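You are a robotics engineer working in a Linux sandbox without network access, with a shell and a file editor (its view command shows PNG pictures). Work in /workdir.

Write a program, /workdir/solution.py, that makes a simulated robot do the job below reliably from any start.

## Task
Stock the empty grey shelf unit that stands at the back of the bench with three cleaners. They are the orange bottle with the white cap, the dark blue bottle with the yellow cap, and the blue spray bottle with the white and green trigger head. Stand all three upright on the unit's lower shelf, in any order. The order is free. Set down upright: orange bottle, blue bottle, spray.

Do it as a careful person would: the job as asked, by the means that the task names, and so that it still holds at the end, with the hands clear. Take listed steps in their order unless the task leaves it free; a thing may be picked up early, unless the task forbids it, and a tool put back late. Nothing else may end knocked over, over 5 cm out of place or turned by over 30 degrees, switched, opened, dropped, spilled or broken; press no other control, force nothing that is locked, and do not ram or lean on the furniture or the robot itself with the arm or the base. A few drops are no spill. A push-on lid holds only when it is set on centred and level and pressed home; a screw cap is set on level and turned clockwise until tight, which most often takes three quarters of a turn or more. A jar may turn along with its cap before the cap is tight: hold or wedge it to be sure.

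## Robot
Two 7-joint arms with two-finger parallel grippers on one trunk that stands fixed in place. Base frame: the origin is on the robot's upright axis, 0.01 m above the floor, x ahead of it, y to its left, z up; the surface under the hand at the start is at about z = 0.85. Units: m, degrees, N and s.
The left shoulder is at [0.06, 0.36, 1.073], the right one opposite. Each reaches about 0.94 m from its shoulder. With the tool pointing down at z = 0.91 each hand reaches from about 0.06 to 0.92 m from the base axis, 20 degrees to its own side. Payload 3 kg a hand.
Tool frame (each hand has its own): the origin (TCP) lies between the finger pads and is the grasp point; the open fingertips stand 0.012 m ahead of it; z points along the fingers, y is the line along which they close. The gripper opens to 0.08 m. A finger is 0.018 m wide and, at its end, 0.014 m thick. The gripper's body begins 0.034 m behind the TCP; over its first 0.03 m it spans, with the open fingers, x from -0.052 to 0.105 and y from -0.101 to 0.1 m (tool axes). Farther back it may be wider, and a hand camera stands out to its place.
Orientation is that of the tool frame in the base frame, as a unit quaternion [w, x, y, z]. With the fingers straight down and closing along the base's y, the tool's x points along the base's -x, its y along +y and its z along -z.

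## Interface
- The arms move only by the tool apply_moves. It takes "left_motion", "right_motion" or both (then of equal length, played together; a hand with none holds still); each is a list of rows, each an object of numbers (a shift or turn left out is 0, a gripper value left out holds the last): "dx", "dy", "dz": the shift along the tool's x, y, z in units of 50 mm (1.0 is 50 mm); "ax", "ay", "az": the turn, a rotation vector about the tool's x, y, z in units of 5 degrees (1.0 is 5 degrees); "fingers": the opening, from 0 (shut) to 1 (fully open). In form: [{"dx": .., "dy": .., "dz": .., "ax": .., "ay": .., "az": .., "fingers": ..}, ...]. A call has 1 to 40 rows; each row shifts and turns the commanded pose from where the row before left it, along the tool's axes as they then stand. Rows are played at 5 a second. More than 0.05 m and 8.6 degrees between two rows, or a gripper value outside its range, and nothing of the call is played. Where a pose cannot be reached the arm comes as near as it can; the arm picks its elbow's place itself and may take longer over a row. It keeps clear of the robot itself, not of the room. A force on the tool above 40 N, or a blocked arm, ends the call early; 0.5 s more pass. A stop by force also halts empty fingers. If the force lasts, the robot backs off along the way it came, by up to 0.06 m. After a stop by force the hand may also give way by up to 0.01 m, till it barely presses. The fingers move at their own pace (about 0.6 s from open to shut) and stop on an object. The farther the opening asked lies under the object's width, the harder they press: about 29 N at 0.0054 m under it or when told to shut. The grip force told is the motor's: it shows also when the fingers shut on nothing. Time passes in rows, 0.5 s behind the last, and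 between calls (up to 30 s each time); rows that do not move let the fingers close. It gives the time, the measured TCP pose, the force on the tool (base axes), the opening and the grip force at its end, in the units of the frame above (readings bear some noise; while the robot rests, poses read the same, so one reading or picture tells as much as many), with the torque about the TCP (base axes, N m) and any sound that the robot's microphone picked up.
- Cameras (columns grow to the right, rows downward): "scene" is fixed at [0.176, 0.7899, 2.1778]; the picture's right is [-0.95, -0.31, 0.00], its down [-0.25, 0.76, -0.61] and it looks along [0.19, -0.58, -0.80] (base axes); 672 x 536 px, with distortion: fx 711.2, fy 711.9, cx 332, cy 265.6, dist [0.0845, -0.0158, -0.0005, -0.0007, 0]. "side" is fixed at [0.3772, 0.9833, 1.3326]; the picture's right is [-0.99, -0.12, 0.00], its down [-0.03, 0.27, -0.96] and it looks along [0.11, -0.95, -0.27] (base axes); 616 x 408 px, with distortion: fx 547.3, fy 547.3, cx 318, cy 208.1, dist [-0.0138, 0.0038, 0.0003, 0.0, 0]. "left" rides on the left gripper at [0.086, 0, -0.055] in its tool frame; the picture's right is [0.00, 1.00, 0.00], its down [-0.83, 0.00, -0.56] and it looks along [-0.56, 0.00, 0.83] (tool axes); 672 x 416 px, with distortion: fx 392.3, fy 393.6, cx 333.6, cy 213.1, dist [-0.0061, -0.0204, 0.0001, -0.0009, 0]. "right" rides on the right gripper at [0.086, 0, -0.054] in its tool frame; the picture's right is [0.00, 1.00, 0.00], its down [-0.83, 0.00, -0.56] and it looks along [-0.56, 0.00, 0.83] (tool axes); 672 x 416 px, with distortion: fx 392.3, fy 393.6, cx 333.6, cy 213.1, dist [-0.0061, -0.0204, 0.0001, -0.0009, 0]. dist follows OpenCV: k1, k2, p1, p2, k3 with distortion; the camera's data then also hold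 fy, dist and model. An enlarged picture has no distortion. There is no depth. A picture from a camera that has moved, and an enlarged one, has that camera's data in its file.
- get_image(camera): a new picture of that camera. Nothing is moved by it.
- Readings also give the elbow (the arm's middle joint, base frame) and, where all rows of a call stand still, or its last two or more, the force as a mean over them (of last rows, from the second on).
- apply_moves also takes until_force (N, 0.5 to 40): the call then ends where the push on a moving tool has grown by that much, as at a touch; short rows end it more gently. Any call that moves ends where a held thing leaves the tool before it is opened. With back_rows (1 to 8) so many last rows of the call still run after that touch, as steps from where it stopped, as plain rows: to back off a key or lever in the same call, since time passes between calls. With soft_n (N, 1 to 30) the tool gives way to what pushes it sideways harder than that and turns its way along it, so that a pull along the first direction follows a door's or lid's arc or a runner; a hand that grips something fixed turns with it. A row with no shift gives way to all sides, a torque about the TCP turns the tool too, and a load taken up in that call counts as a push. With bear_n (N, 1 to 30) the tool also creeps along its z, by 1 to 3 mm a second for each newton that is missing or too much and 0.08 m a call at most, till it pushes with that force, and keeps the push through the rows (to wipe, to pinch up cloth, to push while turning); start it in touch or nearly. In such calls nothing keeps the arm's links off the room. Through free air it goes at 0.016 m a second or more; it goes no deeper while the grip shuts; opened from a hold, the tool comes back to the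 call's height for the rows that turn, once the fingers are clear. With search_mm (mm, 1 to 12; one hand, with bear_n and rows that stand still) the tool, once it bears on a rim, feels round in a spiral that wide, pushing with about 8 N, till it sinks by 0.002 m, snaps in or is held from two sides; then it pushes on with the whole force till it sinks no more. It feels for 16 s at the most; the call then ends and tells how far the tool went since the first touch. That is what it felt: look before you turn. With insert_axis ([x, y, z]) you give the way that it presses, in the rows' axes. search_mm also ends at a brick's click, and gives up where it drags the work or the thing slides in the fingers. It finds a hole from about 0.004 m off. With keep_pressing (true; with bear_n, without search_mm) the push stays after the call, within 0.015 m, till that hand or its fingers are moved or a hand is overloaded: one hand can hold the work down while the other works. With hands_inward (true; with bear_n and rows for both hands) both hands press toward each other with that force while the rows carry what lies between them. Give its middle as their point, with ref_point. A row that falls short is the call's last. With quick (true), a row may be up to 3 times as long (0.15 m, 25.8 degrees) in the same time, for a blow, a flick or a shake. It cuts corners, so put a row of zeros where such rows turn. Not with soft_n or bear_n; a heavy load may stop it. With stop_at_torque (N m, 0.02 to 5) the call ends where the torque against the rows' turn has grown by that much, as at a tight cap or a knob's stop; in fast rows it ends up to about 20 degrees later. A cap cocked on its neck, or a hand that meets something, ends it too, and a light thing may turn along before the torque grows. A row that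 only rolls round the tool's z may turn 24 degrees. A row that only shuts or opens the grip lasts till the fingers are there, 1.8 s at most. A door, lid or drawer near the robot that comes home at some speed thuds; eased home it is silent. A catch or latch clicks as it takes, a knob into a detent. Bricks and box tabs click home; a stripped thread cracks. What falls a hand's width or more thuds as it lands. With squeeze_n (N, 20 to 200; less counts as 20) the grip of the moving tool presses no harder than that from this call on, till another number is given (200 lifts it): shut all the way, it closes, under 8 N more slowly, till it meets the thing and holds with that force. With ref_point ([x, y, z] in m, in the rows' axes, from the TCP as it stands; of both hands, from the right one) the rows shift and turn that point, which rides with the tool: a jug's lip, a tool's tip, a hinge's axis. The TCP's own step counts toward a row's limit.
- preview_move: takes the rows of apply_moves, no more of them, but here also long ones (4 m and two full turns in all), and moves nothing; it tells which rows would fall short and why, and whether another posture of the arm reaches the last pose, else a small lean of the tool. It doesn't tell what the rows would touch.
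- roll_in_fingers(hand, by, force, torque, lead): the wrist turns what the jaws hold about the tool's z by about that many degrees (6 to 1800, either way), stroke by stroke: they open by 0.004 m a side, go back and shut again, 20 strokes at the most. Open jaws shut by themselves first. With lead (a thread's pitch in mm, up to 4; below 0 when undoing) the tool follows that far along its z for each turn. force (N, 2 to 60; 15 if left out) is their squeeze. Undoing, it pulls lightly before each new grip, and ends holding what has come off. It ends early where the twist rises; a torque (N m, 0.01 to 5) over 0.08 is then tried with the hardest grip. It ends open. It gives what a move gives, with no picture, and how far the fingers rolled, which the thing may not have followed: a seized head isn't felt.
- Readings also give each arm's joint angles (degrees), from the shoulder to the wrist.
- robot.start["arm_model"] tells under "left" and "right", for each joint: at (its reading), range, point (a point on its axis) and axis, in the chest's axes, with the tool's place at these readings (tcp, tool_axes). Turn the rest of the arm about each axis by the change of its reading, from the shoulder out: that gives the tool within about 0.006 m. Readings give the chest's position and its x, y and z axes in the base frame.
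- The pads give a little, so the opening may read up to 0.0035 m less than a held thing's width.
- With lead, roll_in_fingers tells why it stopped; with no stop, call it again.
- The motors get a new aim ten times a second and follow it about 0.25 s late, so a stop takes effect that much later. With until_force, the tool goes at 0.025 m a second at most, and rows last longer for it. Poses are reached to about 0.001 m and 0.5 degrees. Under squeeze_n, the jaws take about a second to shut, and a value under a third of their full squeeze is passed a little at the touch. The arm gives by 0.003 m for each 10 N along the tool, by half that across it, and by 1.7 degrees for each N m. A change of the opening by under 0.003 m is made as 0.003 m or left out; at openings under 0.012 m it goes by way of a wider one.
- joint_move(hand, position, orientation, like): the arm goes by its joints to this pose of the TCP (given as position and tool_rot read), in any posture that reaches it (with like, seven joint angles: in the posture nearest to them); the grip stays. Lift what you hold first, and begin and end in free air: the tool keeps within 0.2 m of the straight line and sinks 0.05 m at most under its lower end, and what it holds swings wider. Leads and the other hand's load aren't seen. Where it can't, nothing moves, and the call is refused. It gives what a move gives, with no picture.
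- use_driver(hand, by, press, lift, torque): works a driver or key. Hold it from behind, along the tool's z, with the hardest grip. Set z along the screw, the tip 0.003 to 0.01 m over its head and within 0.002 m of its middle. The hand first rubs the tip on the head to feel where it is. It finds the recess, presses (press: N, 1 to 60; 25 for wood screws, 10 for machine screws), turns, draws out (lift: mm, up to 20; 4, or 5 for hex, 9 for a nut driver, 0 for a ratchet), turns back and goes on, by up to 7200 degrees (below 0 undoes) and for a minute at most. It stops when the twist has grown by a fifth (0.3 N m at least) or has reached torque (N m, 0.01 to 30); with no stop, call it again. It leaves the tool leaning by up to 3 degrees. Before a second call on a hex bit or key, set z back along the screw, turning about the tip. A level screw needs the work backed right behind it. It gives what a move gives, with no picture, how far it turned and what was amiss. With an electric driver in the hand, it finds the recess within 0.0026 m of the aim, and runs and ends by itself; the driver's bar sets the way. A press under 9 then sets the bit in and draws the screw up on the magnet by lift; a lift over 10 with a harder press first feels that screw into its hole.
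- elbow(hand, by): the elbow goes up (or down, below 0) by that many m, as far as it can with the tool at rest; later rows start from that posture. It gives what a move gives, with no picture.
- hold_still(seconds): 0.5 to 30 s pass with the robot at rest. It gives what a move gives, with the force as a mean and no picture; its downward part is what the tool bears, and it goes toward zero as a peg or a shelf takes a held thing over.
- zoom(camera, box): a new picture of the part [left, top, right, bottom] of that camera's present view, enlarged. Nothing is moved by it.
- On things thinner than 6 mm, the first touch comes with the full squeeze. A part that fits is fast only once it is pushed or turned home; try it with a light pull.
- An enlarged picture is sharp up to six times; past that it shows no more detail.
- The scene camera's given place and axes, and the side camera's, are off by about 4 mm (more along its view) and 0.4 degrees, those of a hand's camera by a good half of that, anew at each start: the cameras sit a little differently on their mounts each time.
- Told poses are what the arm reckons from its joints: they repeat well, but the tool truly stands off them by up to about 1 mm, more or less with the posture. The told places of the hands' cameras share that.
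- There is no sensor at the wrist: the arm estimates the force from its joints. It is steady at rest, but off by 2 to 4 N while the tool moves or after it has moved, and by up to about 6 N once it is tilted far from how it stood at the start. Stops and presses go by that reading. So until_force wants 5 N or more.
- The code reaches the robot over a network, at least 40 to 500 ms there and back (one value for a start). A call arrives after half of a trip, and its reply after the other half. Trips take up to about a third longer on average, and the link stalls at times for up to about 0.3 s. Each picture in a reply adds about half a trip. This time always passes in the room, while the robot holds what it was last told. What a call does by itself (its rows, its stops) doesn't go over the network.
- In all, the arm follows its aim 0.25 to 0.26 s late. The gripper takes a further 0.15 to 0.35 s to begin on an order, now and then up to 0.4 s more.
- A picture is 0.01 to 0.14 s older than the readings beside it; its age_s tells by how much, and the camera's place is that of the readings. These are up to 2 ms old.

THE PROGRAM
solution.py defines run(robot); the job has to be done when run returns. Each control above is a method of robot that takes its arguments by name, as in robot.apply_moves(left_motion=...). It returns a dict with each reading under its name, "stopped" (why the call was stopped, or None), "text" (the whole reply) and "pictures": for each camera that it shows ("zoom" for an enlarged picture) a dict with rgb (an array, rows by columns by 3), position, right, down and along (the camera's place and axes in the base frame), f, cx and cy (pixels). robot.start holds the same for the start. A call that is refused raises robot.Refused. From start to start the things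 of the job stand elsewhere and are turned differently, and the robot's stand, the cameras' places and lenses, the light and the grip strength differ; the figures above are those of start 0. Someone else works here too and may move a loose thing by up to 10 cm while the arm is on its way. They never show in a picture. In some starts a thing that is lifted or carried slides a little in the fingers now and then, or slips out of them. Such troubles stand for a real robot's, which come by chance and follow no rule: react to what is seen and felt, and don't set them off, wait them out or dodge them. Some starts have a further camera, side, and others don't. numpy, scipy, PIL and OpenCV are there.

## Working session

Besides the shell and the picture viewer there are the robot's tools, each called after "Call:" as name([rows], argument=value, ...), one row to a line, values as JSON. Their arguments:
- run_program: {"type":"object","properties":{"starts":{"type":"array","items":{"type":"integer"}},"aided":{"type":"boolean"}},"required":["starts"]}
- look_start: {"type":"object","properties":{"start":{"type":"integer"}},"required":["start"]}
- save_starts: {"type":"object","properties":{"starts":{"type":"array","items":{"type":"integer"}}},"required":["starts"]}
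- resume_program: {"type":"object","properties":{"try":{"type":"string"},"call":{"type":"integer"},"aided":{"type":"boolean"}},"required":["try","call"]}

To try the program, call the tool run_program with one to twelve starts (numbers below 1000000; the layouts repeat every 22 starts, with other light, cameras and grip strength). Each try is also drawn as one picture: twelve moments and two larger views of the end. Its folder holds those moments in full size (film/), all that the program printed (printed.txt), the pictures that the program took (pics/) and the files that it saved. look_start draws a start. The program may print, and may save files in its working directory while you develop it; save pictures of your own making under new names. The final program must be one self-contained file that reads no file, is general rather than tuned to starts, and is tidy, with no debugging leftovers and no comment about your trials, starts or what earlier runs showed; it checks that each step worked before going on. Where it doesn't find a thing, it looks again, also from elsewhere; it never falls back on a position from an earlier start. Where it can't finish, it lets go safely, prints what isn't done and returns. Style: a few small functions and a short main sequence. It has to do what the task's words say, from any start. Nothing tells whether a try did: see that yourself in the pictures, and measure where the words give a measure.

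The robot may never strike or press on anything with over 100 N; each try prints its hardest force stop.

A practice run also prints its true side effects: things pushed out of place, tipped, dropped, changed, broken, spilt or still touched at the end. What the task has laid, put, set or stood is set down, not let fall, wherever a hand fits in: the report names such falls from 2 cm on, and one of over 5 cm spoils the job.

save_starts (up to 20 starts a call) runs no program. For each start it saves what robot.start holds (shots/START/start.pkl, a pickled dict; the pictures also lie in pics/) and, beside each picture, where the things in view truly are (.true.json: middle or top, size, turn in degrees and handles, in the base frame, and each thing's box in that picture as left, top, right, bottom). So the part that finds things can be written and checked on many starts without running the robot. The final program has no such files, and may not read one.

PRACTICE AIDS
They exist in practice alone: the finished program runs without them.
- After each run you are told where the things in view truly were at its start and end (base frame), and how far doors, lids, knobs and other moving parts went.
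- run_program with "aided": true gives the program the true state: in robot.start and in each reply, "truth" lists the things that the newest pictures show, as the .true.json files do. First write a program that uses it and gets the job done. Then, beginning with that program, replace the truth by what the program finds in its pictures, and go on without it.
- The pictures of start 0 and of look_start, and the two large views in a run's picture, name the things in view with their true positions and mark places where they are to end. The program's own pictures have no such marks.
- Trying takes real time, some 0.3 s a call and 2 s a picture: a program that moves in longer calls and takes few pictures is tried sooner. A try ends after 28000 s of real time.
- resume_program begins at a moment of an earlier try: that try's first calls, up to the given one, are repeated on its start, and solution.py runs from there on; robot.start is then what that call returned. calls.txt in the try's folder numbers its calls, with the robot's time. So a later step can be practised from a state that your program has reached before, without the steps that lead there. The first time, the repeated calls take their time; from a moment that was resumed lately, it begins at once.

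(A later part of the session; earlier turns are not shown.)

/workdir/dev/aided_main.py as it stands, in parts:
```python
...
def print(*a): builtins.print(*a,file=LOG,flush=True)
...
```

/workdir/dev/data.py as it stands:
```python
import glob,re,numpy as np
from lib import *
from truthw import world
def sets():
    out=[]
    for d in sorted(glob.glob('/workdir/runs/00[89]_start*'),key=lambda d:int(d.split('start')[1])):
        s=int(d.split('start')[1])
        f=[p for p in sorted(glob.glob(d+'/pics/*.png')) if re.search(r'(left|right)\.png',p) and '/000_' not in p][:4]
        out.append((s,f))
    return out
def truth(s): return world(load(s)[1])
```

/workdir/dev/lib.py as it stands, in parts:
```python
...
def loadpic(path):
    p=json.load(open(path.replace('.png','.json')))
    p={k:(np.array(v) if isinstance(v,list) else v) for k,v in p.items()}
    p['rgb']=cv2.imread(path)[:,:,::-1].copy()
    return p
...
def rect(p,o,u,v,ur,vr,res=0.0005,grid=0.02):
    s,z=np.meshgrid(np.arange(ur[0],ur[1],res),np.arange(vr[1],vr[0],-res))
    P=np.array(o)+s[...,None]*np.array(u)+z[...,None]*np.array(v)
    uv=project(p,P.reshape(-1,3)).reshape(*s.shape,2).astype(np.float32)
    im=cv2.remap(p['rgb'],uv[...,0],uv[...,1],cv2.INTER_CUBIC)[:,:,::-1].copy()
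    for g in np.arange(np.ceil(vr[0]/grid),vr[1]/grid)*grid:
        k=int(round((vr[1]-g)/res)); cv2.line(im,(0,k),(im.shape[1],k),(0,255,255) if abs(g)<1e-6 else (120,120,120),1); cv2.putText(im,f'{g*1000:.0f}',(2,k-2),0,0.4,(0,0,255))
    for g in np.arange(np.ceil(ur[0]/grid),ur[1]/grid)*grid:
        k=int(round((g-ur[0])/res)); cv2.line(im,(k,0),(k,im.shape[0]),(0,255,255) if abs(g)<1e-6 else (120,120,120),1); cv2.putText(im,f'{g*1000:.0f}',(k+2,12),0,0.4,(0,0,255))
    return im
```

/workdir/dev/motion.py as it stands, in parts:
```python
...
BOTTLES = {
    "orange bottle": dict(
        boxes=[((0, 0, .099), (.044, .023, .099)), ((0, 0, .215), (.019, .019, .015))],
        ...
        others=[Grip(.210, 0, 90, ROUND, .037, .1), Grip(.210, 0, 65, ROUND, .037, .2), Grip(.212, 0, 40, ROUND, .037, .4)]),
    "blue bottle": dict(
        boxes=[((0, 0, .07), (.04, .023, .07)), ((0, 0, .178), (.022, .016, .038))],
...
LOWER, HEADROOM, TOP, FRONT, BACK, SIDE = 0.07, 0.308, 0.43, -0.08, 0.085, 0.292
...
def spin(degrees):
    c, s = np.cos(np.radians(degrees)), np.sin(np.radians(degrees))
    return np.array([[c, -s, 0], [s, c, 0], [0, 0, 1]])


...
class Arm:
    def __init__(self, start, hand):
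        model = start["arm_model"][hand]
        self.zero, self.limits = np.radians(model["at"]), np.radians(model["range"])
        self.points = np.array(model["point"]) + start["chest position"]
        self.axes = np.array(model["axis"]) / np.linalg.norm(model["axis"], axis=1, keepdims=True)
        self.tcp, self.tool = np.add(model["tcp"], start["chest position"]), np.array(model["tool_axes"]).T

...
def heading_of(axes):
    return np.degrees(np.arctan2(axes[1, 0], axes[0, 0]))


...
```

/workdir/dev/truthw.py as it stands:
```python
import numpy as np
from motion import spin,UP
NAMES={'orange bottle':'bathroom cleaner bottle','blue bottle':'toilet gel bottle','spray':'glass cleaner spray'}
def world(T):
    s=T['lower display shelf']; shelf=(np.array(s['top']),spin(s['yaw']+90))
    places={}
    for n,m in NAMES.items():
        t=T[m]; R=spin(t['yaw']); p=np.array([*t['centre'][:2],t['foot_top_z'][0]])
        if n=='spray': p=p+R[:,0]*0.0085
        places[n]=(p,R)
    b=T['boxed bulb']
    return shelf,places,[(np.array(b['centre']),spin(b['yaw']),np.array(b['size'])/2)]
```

View /workdir/dev/a.png

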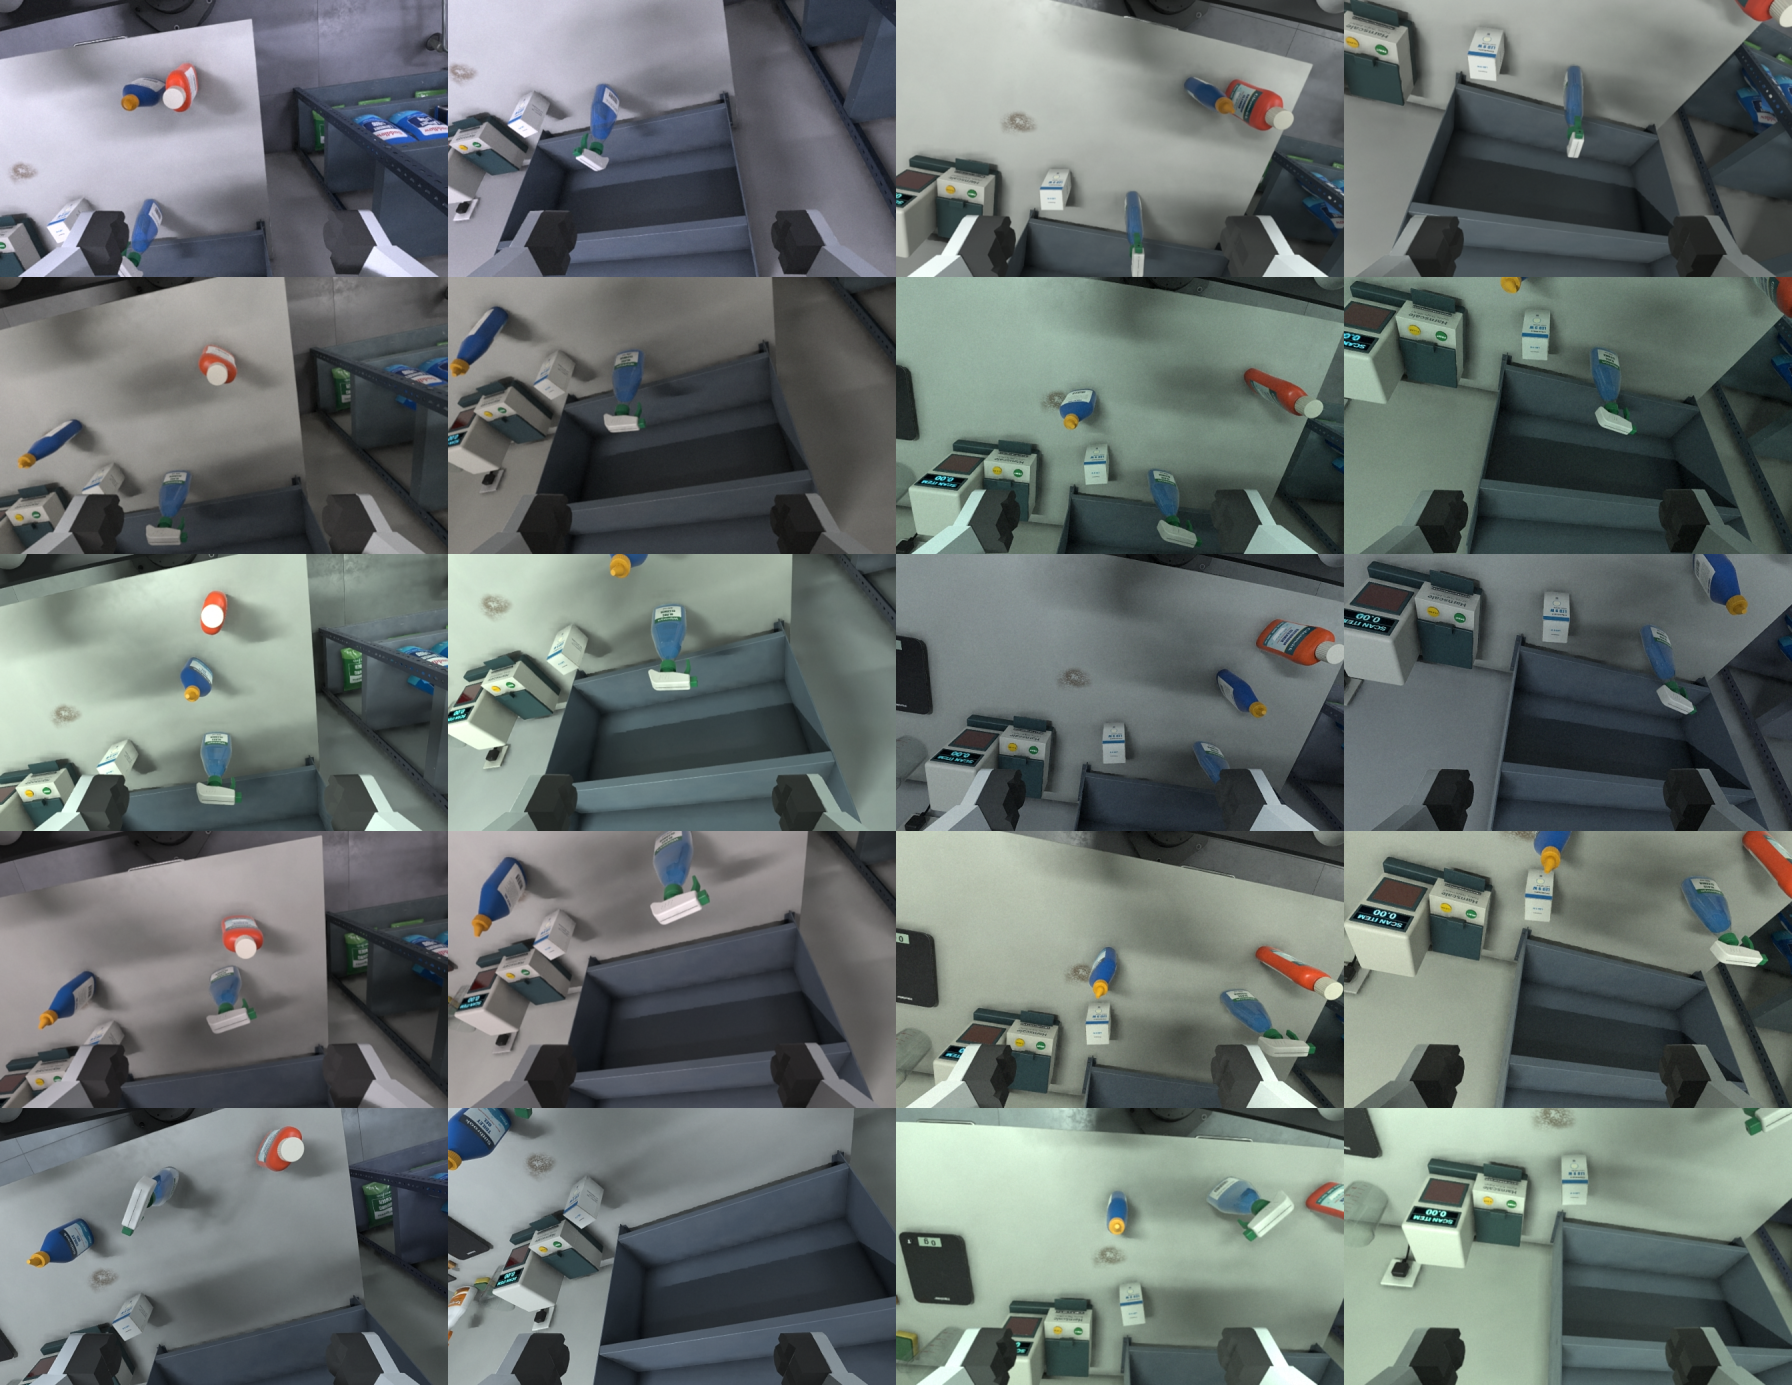

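```bash
cd /workdir/dev; cat > vision.py <<'E'
from motion import *
from scipy.optimize import least_squares

# Hue from and to, least saturation and least chroma, after white balance.
COLOURS = {"orange": (-12, 22, .40, .20), "yellow": (27, 55, .50, .25), "green": (120, 172, .35, .10),
           "blue": (198, 235, .35, .17)}
# Outline of each coloured part: rings of height, half width and half thickness.
PARTS = {
    "orange bottle": [("orange", [(0, .040, .020), (.006, .043, .0225), (.17, .043, .0225), (.187, .034, .021), (.197, .019, .017)])],
    "blue bottle": [("blue", [(0, .037, .020), (.006, .040, .0225), (.11, .040, .0225), (.14, .030, .019), (.173, .012, .012)]),
                    ("yellow", [(.175, .015, .015), (.194, .015, .015), (.213, .005, .005)])],
    "spray": [("blue", [(0, .039, .021), (.006, .042, .024), (.08, .042, .024), (.12, .035, .023), (.158, .024, .021)])],
}
MARKS = {"orange bottle": ("orange", .18), "blue bottle": ("yellow", .187), "spray": ("green", .205)}
FAN = np.array([spin(a)[0, :2] for a in range(0, 360, 18)]).T


def white_of(picture):
    pixels = picture["rgb"][:320:4, ::4].reshape(-1, 3)
    return np.median(pixels[pixels.min(1) >= np.percentile(pixels.min(1), 75)], 0)


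class View:
    def __init__(self, picture, white):
        K = np.array([[picture["f"], 0, picture["cx"]], [0, picture.get("fy", picture["f"]), picture["cy"]], [0, 0, 1]])
        self.position = np.array(picture["position"])
        self.matrix = K @ np.array([picture[k] for k in ("right", "down", "along")])
        rgb = cv2.undistort(picture["rgb"], K, np.array(picture.get("dist", np.zeros(5)), float))
        self.rgb = rgb = cv2.GaussianBlur((rgb / white).astype(np.float32), (0, 0), 0.7)
        self.clear = np.zeros(rgb.shape[:2], np.uint8)
        self.clear[4:315, 4:-4] = self.clear[315:-4, 205:455] = 1
        hue, saturation, value = cv2.split(cv2.cvtColor(rgb, cv2.COLOR_RGB2HSV))
        self.masks, self.blobs = {}, {}
        for colour, (low, high, least, chroma) in COLOURS.items():
            mask = ((hue - low) % 360 < high - low) & (saturation > least) & (saturation * value > chroma)
            self.masks[colour] = mask = cv2.morphologyEx(mask * self.clear, cv2.MORPH_OPEN, np.ones((3, 3)))
            filled = np.zeros(mask.shape, np.float32)
            for contour in cv2.findContours(cv2.dilate(mask, np.ones((5, 5))), cv2.RETR_EXTERNAL, cv2.CHAIN_APPROX_SIMPLE)[0]:
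                cv2.fillConvexPoly(filled, cv2.convexHull(contour), 1)
            self.blobs[colour] = cv2.GaussianBlur(filled, (0, 0), 5)
        self.grey = np.log(rgb.mean(2) + 0.1)

    def project(self, points):
        p = (points - self.position) @ self.matrix.T
        return p[..., :2] / np.maximum(p[..., 2:], 0.02)

    def read(self, image, pixels):
        u, v = (np.clip(np.rint(pixels[..., k]), 0, image.shape[1 - k] - 1).astype(int) for k in (0, 1))
        return image[v, u]


def grid(*ranges):
    return np.stack(np.meshgrid(*ranges), -1).reshape(-1, len(ranges))


def edge_support(views, edges, poses, blur):
    """How well the edges of an upright thing lie on the pictures' edges, for each pose (x, y, z, turn)."""
    edges = np.array(edges, float)
    points = np.linspace(edges[:, 0], edges[:, 1], 9)[1:-1].reshape(-1, 3)
    onward = points + np.tile(edges[:, 1] - edges[:, 0], (7, 1)) * 0.01
    axes = Rotation.from_euler("z", poses[:, 3:], degrees=True).as_matrix().transpose(0, 2, 1)
    total = 0
    for view in views:
        slope = np.dstack(np.gradient(cv2.GaussianBlur(view.grey, (0, 0), blur))) * view.clear[..., None] * blur
        a, b = (view.project(poses[:, None, :3] + p @ axes) for p in (points, onward))
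        way = (b - a) / np.linalg.norm(b - a, axis=-1, keepdims=True)
        g = view.read(slope, a)
        across, along = g[..., 0] * way[..., 0] - g[..., 1] * way[..., 1], g[..., 1] * way[..., 0] + g[..., 0] * way[..., 1]
        strength = np.maximum(np.abs(across) - 2 * np.abs(along), 0)
        total = total + (strength / (strength + 0.03)).mean(1)
    return total / len(views)


def fit_edges(views, edges, poses, steps):
    best = poses[np.argmax(np.concatenate([edge_support(views, edges, p, 5) for p in np.array_split(poses, 8)]))]
    for shrink, blur in ((0.5, 3), (0.25, 2), (0.12, 1.2), (0.06, 1)):
        poses = best + np.unique(grid(*[np.arange(-3, 4)] * 4) * steps, axis=0) * shrink
        support = edge_support(views, edges, poses, blur)
        best = poses[np.argmax(support)]
    return (best[:3], spin(best[3])), support.max()


def find_shelf(views):
    edges = [((FRONT, -SIDE, z), (FRONT, SIDE, z)) for z in (-0.02, HEADROOM)]
    edges += [((FRONT, y, -0.02), (FRONT, y, HEADROOM)) for y in (-SIDE, SIDE)]
    poses = grid(np.arange(0.78, 1.02, .015), np.arange(-0.25, 0.36, .015), np.arange(0.90, 0.97, .02), np.arange(-15, 16, 3))
    return fit_edges(views, edges, poses, (.015, .015, .015, 3))


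def find_carton(views, shelf):
    corners = [(.03, .03), (.03, -.03), (-.03, -.03), (-.03, .03)]
    edges = [((*a, .115), (*b, .115)) for a, b in zip(corners, np.roll(corners, 1, 0))] + [((*a, 0), (*a, .115)) for a in corners]
    spots = shelf[0] + grid(np.arange(-0.6, -0.1, .01), np.arange(-0.42, 0.3, .01), [-LOWER]) @ shelf[1].T
    poses = np.vstack([np.c_[spots, np.full(len(spots), turn)] for turn in range(0, 90, 15)])
    return fit_edges(views, edges, poses, (.01, .01, 0, 15))
E
cat > tshelf.py <<'E'
import sys,time
from data import *
from vision import *
np.set_printoptions(precision=1,suppress=True,linewidth=150)
ims=[];E=[]
for s,fs in sets():
    shelf,places,cl=truth(s); t0=time.time()
    views=[View(p,white_of(p)) for p in map(loadpic,fs)]
    sh,q=find_shelf(views); t1=time.time()
    c,qc=find_carton(views,sh)
    e=np.r_[(sh[0]-shelf[0])@shelf[1]*1000,heading_of(sh[1])-heading_of(shelf[1])];E.append(e)
    print(s,e,round(q,2),f'{t1-t0:.1f}s | carton',(c[0]-cl[0][0])[:2]*1000,round((heading_of(c[1])-heading_of(cl[0][1])+45)%90-45),round(qc,2),f'{time.time()-t1:.1f}s',flush=True)
print(np.median(E,0),np.std(E,0))
E
OMP_NUM_THREADS=1 python3 tshelf.py
```

```text
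0 [-11.1 -16.3   9.4   1.8] 0.34 0.8s | carton [-5.2 -2.2] 0 0.44 0.7s
1 [-24.4  12.4  10.8   0.1] 0.3 0.7s | carton [-9.6 -2.1] -1 0.33 0.6s
2 [-16.9  14.   10.6  -0.9] 0.32 0.7s | carton [-7.2  6.5] -3 0.3 0.6s
3 [-14.8   5.2  10.3  -0.6] 0.3 0.7s | carton [-5.1  4.2] -1 0.38 0.6s
4 [-10.9 -11.8   5.5   0.8] 0.32 0.7s | carton [-3.2 -3.1] -2 0.4 0.6s
5 [ -7.6 -11.2   1.6   2.8] 0.3 0.7s | carton [0.2 0.2] -1 0.37 0.6s
6 [-11.1   6.7  10.   -2.1] 0.35 0.7s | carton [-4.6 -1.8] -2 0.37 0.6s
7 [-9.6 10.1  3.3 -1.2] 0.32 0.7s | carton [-74.7 177.1] 25 0.18 0.6s
8 [-12.6 -11.3  11.6   0.5] 0.33 0.7s | carton [-38.4  66.9] -8 0.22 0.6s
9 [-12.9  -8.1   9.5   1.4] 0.29 0.7s | carton [-7.2  2.7] -3 0.42 0.6s
10 [ -9.6 -10.5   2.    3.4] 0.29 0.7s | carton [-5.2  1. ] 0 0.43 0.6s
11 [ -9.3 -17.    4.7   1.9] 0.36 0.7s | carton [-0.4 -2.5] -2 0.43 0.6s
12 [-11.4   9.    9.4  -1.8] 0.37 0.7s | carton [-103.2  310.4] 43 0.21 0.6s
13 [-16.1 -10.4   7.1   2. ] 0.34 0.7s | carton [-8.3  2.7] -2 0.31 0.6s
14 [ -5.6 -15.1   2.7   0.9] 0.34 0.7s | carton [-3.3  0.1] 1 0.52 0.6s
15 [-12.4 -14.9   4.1   3.6] 0.33 0.7s | carton [-6.1 -2.8] 1 0.35 0.6s
16 [-15.4 -10.4  14.5   2.9] 0.33 0.7s | carton [-11.7   1.7] 0 0.3 0.6s
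17 [-18.2  -8.5   8.6   1.4] 0.34 0.7s | carton [-5.6  2.9] -3 0.39 0.6s
18 [ -7.3 -13.5   6.4   1.7] 0.36 0.7s | carton [-1.7  0.8] -2 0.46 0.6s
19 [-15.5 -14.   10.3   2.8] 0.36 0.7s | carton [-5.8 -1.9] -1 0.37 0.6s
20 [-12.2   5.1  10.2  -1.2] 0.35 0.7s | carton [-70.3 184.7] 27 0.23 0.6s
21 [-10.4 -11.7   6.9   2.2] 0.32 0.7s | carton [-0.6 -0.6] 0 0.42 0.6s
[-11.8 -10.5   9.    1.4] [ 4.1 10.3  3.4  1.7]
```

```bash
cd /workdir/dev; cat > xsec.py <<'E'
from data import *
from vision import *
def sup(view,sl,P,d):
    a=view.project(P); b=view.project(P+d*0.003); way=(b-a)/np.linalg.norm(b-a,axis=-1,keepdims=True); g=view.read(sl,a)
    ac=g[...,0]*way[...,0]-g[...,1]*way[...,1]; s=np.abs(ac); return (s/(s+0.03)).mean(-1), view.read(view.clear,a).mean(-1)
def run(f,A,B,d):
    tot=0;n=0
    for (o,R),vs in D:
        for v,sl in vs:
            P=f(*np.meshgrid(A,B)); s,c=sup(v,sl,o+P@R.T,R@d); tot=tot+s;n=n+c
    return tot/np.maximum(n,1)
D=[]
for s,fs in sets():
    vs=[View(p,white_of(p)) for p in map(loadpic,fs)]
    D.append((truth(s)[0],[(v,np.dstack(np.gradient(cv2.GaussianBlur(v.grey,(0,0),0.8)))*v.clear[...,None]) for v in vs]))
def st(*a): return np.stack(np.broadcast_arrays(*a),-1)
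def show(m,A,B,sc):
    im=cv2.applyColorMap(np.clip(m/0.7*255,0,255).astype(np.uint8),cv2.COLORMAP_INFERNO)[::-1]; im=cv2.resize(im,None,fx=sc,fy=sc,interpolation=cv2.INTER_NEAREST)
    for g in np.arange(-.4,.5,.02):
        if A[0]<=g<=A[-1]: k=int((g-A[0])/(A[1]-A[0])*sc+sc/2); cv2.line(im,(k,0),(k,12),(255,255,255)); cv2.putText(im,f'{g*1000:.0f}',(k-10,24),0,.35,(255,255,255))
        if B[0]<=g<=B[-1]: k=int((B[-1]-g)/(B[1]-B[0])*sc+sc/2); cv2.line(im,(0,k),(12,k),(255,255,255)); cv2.putText(im,f'{g*1000:.0f}',(14,k+3),0,.35,(255,255,255))
    return im
t=np.linspace(0,1,9)
X=np.arange(-.13,.11,.002);Z=np.arange(-.09,.45,.002)
a=show(run(lambda x,z:st(x[...,None],t*.44-.22,z[...,None]),X,Z,np.array([0,1,0])),X,Z,3)
out=[a]
for sg in (-1,1):
    Y=np.arange(.26,.33,.001)*sg; Y=np.sort(Y); X2=np.arange(-.13,.11,.001)
    b=show(run(lambda y,x:st(x[...,None],y[...,None],t*.26+.02),Y,X2,np.array([0,0,1])),Y,X2,3); out.append(b)
H=max(i.shape[0] for i in out)
cv2.imwrite('a.png',np.hstack([np.pad(i,((0,H-i.shape[0]),(0,10),(0,0))) for i in out]))
p=loadpic(dict(sets())[10][2]); o,R=truth(10)[0]
cv2.imwrite('b.png',cv2.resize(cv2.imread(dict(sets())[10][2])[::-1,::-1],None,fx=1.7,fy=1.7,interpolation=cv2.INTER_CUBIC))
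E
OMP_NUM_THREADS=1 python3 xsec.py
```

```text
(no output)
```

View /workdir/dev/a.png

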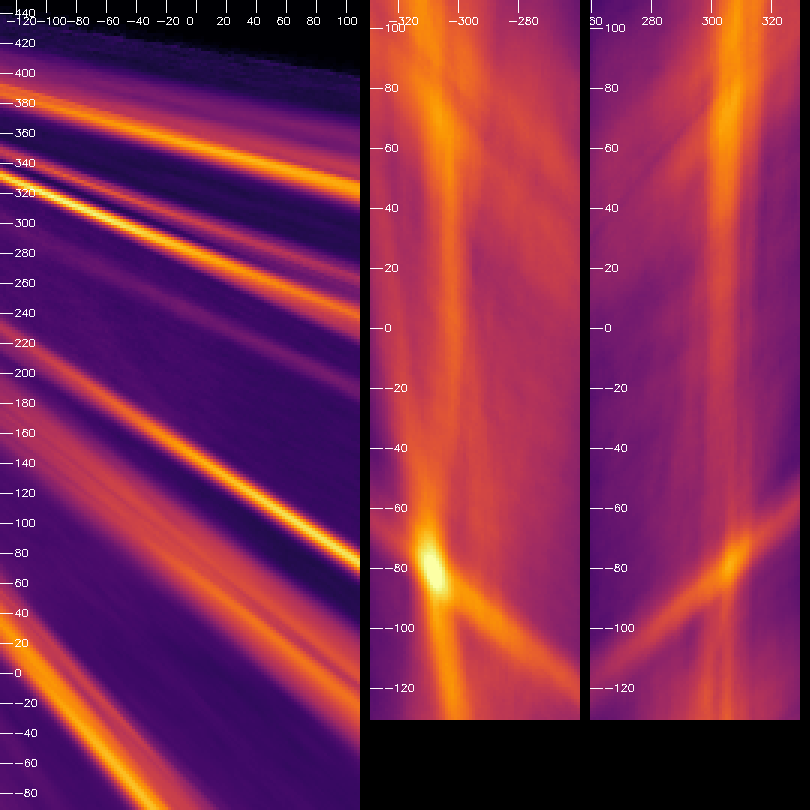

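View /workdir/dev/b.png

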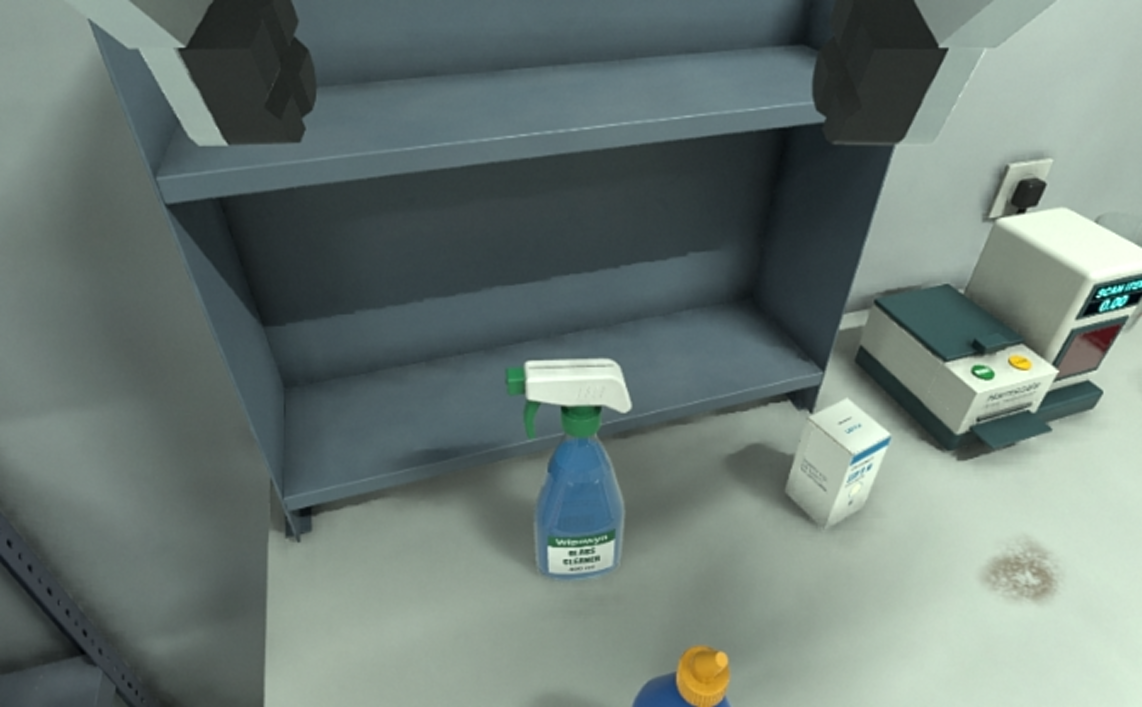

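```bash
cd /workdir/dev; sed -i 's/LOWER, HEADROOM, TOP, FRONT, BACK, SIDE = .*/LOWER, HEADROOM, TOP, FRONT, BACK, SIDE = 0.07, 0.309, 0.43, -0.079, 0.08, 0.306/' motion.py
python3 - <<'E'
s=open('vision.py').read()
s=s.replace('''    edges = [((FRONT, -SIDE, z), (FRONT, SIDE, z)) for z in (-0.02, HEADROOM)]
    edges += [((FRONT, y, -0.02), (FRONT, y, HEADROOM)) for y in (-SIDE, SIDE)]
''','''    edges = [((x, -SIDE, z), (x, SIDE, z)) for x, z in ((FRONT, -0.022), (FRONT, 0), (FRONT, HEADROOM), (FRONT, 0.33), (BACK, 0.33))]
    edges += [((FRONT, y, z), (FRONT, y, z + 0.2)) for y in (-SIDE, SIDE) for z in (-0.02, 0.18)]
''')
open('vision.py','w').write(s)
E
OMP_NUM_THREADS=1 python3 tshelf.py
```

```text
0 [-1.8 -3.1  5.4 -0.5] 0.26 1.3s | carton [-3.3 -2. ] 1 0.46 0.7s
1 [-13.5  -4.1   2.4  -3. ] 0.23 1.2s | carton [-2.5 -2.7] -2 0.38 0.6s
2 [-7.9  3.2  0.9  1.9] 0.25 1.2s | carton [-1.9  5. ] 0 0.42 0.6s
3 [-4.2  0.3  3.7  0.4] 0.28 1.2s | carton [-1.7  4.7] 2 0.42 0.6s
4 [-2.2 -0.1  0.6 -1.8] 0.26 1.3s | carton [-0.3 -3.5] -2 0.47 0.6s
5 [-12.8   2.4   4.6   3.6] 0.24 1.2s | carton [-3.  -0.3] -1 0.35 0.6s
6 [-0.8 -5.1  4.5  0. ] 0.29 1.3s | carton [-0.6 -2.2] 0 0.43 0.6s
7 [-1.9 -1.  -5.1 -0.3] 0.26 1.3s | carton [ 1.5 -0.9] 1 0.34 0.6s
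8 [-2.3 -2.2  6.9 -1.4] 0.3 1.3s | carton [0.6 0.8] 0 0.35 0.6s
9 [-3.4  2.8  3.8 -0.6] 0.24 1.3s | carton [-5.   2.2] -1 0.47 0.6s
10 [-0.1  1.7 -1.4  0.6] 0.25 1.2s | carton [-1.1  2.4] 1 0.44 0.6s
11 [-7.4 -3.   3.5  1.6] 0.27 1.2s | carton [-0.2 -2.4] -1 0.44 0.6s
12 [-2.5 -1.7  3.3 -0.7] 0.3 1.2s | carton [-102.8  310.4] 43 0.2 0.6s
13 [-4.3 -0.8 -1.8 -0.3] 0.3 1.2s | carton [-3.1  1.5] 0 0.35 0.6s
14 [-0.5 -2.1  0.8  0. ] 0.28 1.2s | carton [-2.5 -0.3] 0 0.51 0.6s
15 [ -0.7  -1.3 -20.4   0.8] 0.26 1.1s | carton [ 9.3 -5. ] 3 0.33 0.6s
16 [-11.8  -2.2   7.6  -1.6] 0.29 1.1s | carton [-4.5  1.2] 2 0.36 0.6s
17 [-3.2 -0.5  0.7  0.1] 0.27 1.2s | carton [-0.6  1.2] -2 0.44 0.6s
18 [ 0.7 -1.1 -0.5 -0.7] 0.28 1.1s | carton [-0.2  0.3] 0 0.5 0.6s
19 [-1.8 -4.5  0.5  0.1] 0.3 1.2s | carton [-0.4 -2.3] 0 0.4 0.6s
20 [-2.1 -4.7  0.4  0.3] 0.28 1.2s | carton [ 2.9 -2.3] 0 0.45 0.6s
21 [ -0.5  -0.7 -14.5  -0. ] 0.27 1.2s | carton [11.9  2.4] -1 0.37 0.6s
[-2.2 -1.2  0.9 -0. ] [4.1 2.3 6.4 1.3]
```

```bash
cd /workdir/dev; cat > eprof.py <<'E'
from data import *
from vision import *
from scipy.ndimage import map_coordinates
import matplotlib; matplotlib.use('Agg'); import matplotlib.pyplot as plt
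edges={'lowlip':((FRONT,-.27,-.02),(FRONT,.27,-.02),(0,0,1)),'uplip':((FRONT,-.27,.309),(FRONT,.27,.309),(0,0,1)),'upback':((BACK,-.2,.33),(BACK,.2,.33),(0,0,1)),'sideL':((FRONT,.306,0),(FRONT,.306,.3),(0,1,0)),'sideR':((FRONT,-.306,0),(FRONT,-.306,.3),(0,-1,0))}
fig,ax=plt.subplots(2,5,figsize=(16,6)); d=np.arange(-.03,.0301,.001)
for s,fs in sets():
    o,R=truth(s)[0]
    for f in fs:
        p=loadpic(f); v=View(p,white_of(p)); blue=(v.rgb[...,2]-v.rgb[...,0])/(v.rgb[...,2]+v.rgb[...,0]+.05)
        for j,(k,(a,b,n)) in enumerate(edges.items()):
            P=np.linspace(a,b,30)[:,None]+d[:,None]*np.array(n); uv=v.project(o+P@R.T); ok=v.read(v.clear,uv).all(1)
            if ok.sum()<12: continue
            for i,im in enumerate((v.grey,blue)):
                pr=np.median(map_coordinates(im,[uv[ok,:,1],uv[ok,:,0]],order=1),0); ax[i,j].plot(d*1000,pr-(pr[-1] if i==0 else 0),lw=.5,c='r' if 'left' in f else 'b'); ax[i,j].set_title(k); ax[i,j].grid(True)
plt.tight_layout(); plt.savefig('a.png',dpi=90)
E
OMP_NUM_THREADS=1 python3 eprof.py
```

```text
Traceback (most recent call last):
  File "/workdir/dev/eprof.py", line 4, in <module>
    import matplotlib; matplotlib.use('Agg'); import matplotlib.pyplot as plt
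    ^^^^^^^^^^^^^^^^^
ModuleNotFoundError: No module named 'matplotlib'
```

View /workdir/dev/a.png

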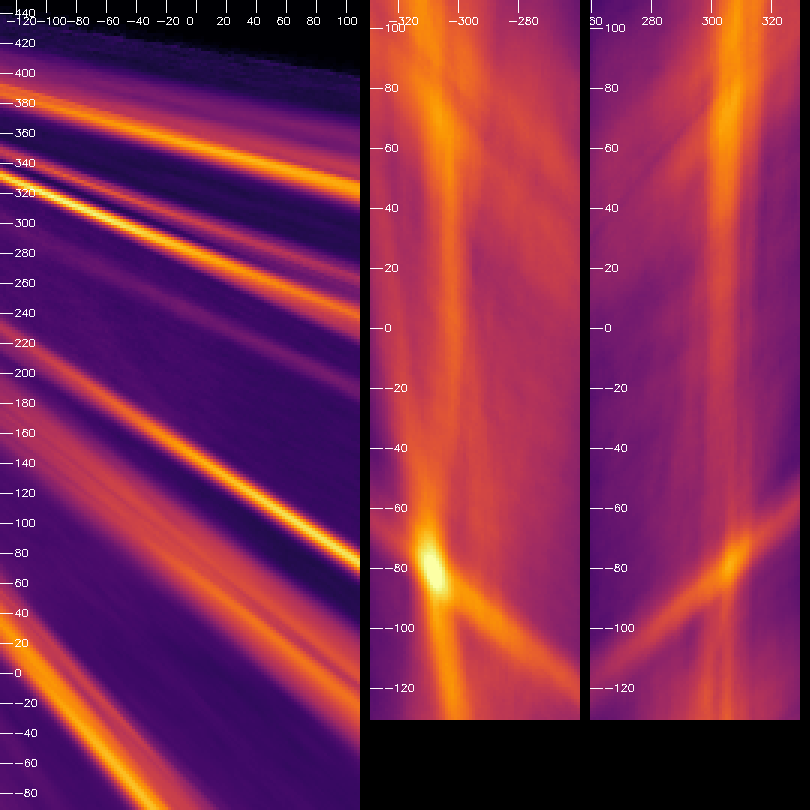

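```bash
cd /workdir/dev; python3 - <<'E'
s=open('eprof.py').read()
s=s.replace("import matplotlib; matplotlib.use('Agg'); import matplotlib.pyplot as plt\n","")
s=s.replace("fig,ax=plt.subplots(2,5,figsize=(16,6));","C=np.full((2,5,250,260,3),255,np.uint8); C[:,:,:,10::40]=180; C[:,:,:,130]=0;")
s=s[:s.index("; ax[i,j].plot")]+"""; y=125-(pr-pr.mean())*110 if i==0 else 200-pr*900; cv2.polylines(C[i,j],[np.c_[d*4000+130,y].astype(np.int32)],False,(0,0,255) if 'left' in f else (255,0,0)); cv2.putText(C[i,j],k,(12,12),0,.5,(0,0,0))
cv2.imwrite('a.png',np.vstack([np.hstack(r) for r in C]))
"""
open('eprof.py','w').write(s)
E
OMP_NUM_THREADS=1 python3 eprof.py
```

```text
(no output)
```

View /workdir/dev/a.png

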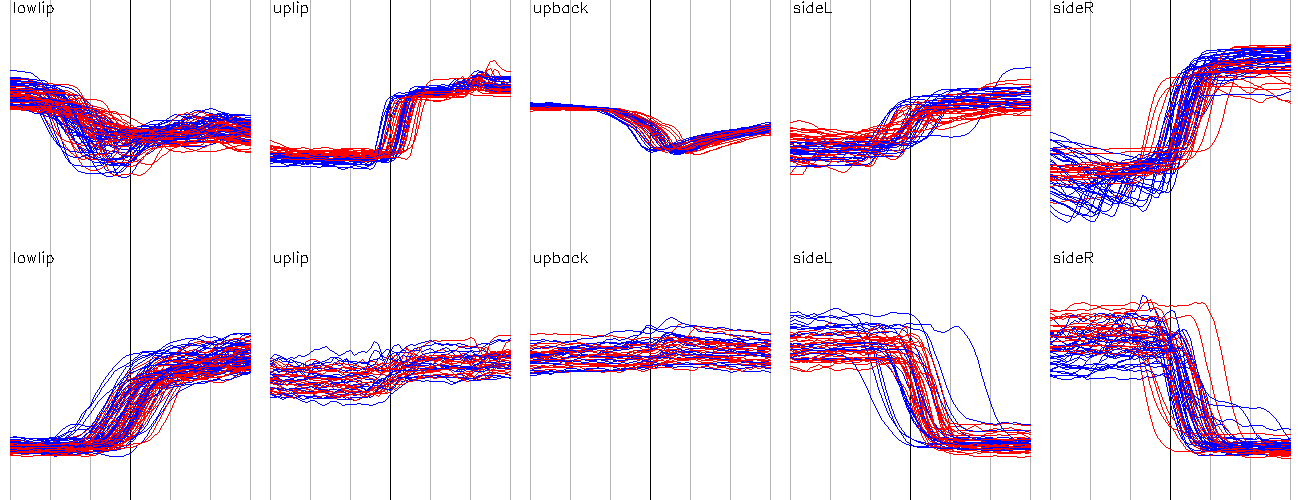

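```bash
cd /workdir/dev; python3 - <<'E'
s=open('vision.py').read()
s=s.replace('''        self.grey = np.log(rgb.mean(2) + 0.1)
''','''        self.shades = {"bright": np.log(rgb.mean(2) + 0.1),
                       "bluish": np.clip(5 * (rgb[..., 2] - rgb[..., 0]) / (rgb[..., 2] + rgb[..., 0] + .05), 0, 0.7)}
''')
s=s[:s.index('def edge_support')]+'''def edge_support(views, outlines, poses, blur):
    """How well an upright thing's outlines, which have more of a shade on their left, fit at each (x, y, z, turn)."""
    axes = Rotation.from_euler("z", poses[:, 3:], degrees=True).as_matrix().transpose(0, 2, 1).astype(np.float32)
    support = []
    for view, (shade, corners) in itertools.product(views, outlines):
        slope = np.dstack(np.gradient(cv2.GaussianBlur(view.shades[shade], (0, 0), blur))) * view.clear[..., None] * blur
        for a, b in zip(corners, corners[1:]):
            pixels = view.project(poses[:, None, :3] + np.linspace(a, b, 12)[1:-1] @ axes)
            way = pixels[:, -1:] - pixels[:, :1]
            way /= np.linalg.norm(way, axis=-1, keepdims=True) + 1e-9
            down, right = np.moveaxis(view.read(slope, pixels), -1, 0)
            step = np.maximum(right * way[..., 1] - down * way[..., 0] - np.abs(right * way[..., 0] + down * way[..., 1]), 0)
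            support.append((step / (step + 0.1)).mean(1))
    return np.mean(support, 0)


def fit_edges(views, outlines, poses, steps):
    best = poses[np.argmax(edge_support(views, outlines, poses, 4))]
    for shrink, blur in ((0.5, 3), (0.25, 2), (0.12, 1.5), (0.06, 1.5)):
        poses = best + np.unique(grid(*[np.arange(-3, 4)] * 4) * steps, axis=0) * shrink
        support = edge_support(views, outlines, poses, blur)
        best = poses[np.argmax(support)]
    return (best[:3], spin(best[3])), support.max()


def find_shelf(views):
    outlines = [("bluish", [(FRONT, y, z) for y, z in ((SIDE, .4), (SIDE, .19), (SIDE, -.021), (0, -.021), (-SIDE, -.021), (-SIDE, .19), (-SIDE, .4))]),
                ("bright", [(FRONT, y, HEADROOM) for y in (SIDE, 0, -SIDE)])]
    poses = grid(np.arange(0.78, 1.02, .015), np.arange(-0.25, 0.36, .015), np.arange(0.90, 0.97, .015), np.arange(-15, 16, 3))
    return fit_edges(views, outlines, poses, (.015, .015, .015, 3))


def find_carton(views, shelf):
    lid = [(.03 * x, .03 * y, .115) for x, y in ((1, 1), (-1, 1), (-1, -1), (1, -1), (1, 1))]
    spots = shelf[0] + grid(np.arange(-0.6, -0.1, .008), np.arange(-0.42, 0.3, .008), [-LOWER]) @ shelf[1].T
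    poses = np.vstack([np.c_[spots, np.full(len(spots), turn)] for turn in range(0, 90, 15)])
    return fit_edges(views, [("bright", lid)], poses, (.01, .01, 0, 15))
'''
open('vision.py','w').write(s)
E
sed -i 's/LOWER, HEADROOM, TOP, FRONT, BACK, SIDE = .*/LOWER, HEADROOM, TOP, FRONT, BACK, SIDE = 0.07, 0.311, 0.43, -0.079, 0.08, 0.308/' motion.py
OMP_NUM_THREADS=1 python3 tshelf.py
```

```text
0 [-1.8 -3.1  3.4 -0.1] 0.25 1.1s | carton [-1.8 -2.6] -1 0.39 0.4s
1 [ 2.3 -4.4 -3.5 -0.1] 0.22 1.0s | carton [ 0.6 -3.1] -1 0.4 0.4s
2 [-2.4  4.6  2.5  0.8] 0.27 1.0s | carton [-3.1  4.7] 1 0.34 0.4s
3 [-1.   1.8  2.3  0. ] 0.26 1.0s | carton [-0.6  2.9] 2 0.38 0.4s
4 [-0.3 -2.8 -2.1 -0.9] 0.25 1.0s | carton [ 0.  -3.3] -2 0.41 0.4s
5 [1.5 1.1 0.4 1.1] 0.24 1.0s | carton [1.8 0.3] 0 0.38 0.4s
6 [-0.5 -3.1  2.5 -0.4] 0.28 1.0s | carton [-0.4 -2.8] -1 0.41 0.4s
7 [-0.1  0.1 -3.5 -0.1] 0.25 1.0s | carton [-0.4  0.6] 0 0.29 0.4s
8 [ 0.6 -1.2  4.5 -1.4] 0.29 1.0s | carton [1.  0.3] -1 0.29 0.4s
9 [-2.2  1.9  2.2 -0.5] 0.22 1.0s | carton [-2.6  2.8] -2 0.37 0.4s
10 [-1.   1.7  1.   0.2] 0.23 1.0s | carton [-4.2  1.6] 0 0.34 0.4s
11 [ 1.8 -2.9 -1.6 -0.2] 0.26 1.0s | carton [ 1.2 -2.8] -2 0.41 0.4s
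12 [-0.5 -0.8  2.  -0.3] 0.28 1.0s | carton [0.3 0.2] 0 0.34 0.4s
13 [-1.4 -1.  -3.8 -0.4] 0.26 1.1s | carton [-1.4  1.7] -1 0.28 0.4s
14 [-1.2 -2.1 -2.3  0. ] 0.27 1.0s | carton [-0.1 -0.4] 0 0.45 0.4s
15 [ 0.2 -1.2 -2.   0.1] 0.24 1.0s | carton [-1.5 -2.6] -2 0.4 0.4s
16 [ 0.4 -1.4  2.4 -0.5] 0.24 1.0s | carton [0.6 0.5] 1 0.41 0.4s
17 [-0.4 -0.3 -1.3 -0.2] 0.26 1.0s | carton [-0.6  1.5] 0 0.33 0.4s
18 [ 3.3 -0.  -0.8 -0.2] 0.26 1.0s | carton [2.1 1.4] 0 0.4 0.4s
19 [-0.5 -0.9 -0.6 -0.1] 0.26 1.0s | carton [ 1.9 -2.1] -1 0.35 0.4s
20 [ 2.1 -1.3  1.1 -0.5] 0.27 1.0s | carton [ 2.9 -2. ] 0 0.4 0.4s
21 [0.6 0.1 4.3 0.1] 0.25 1.0s | carton [-0.4 -0.9] -1 0.35 0.4s
[-0.4 -0.9  0.7 -0.2] [1.5 2.  2.5 0.5]
```

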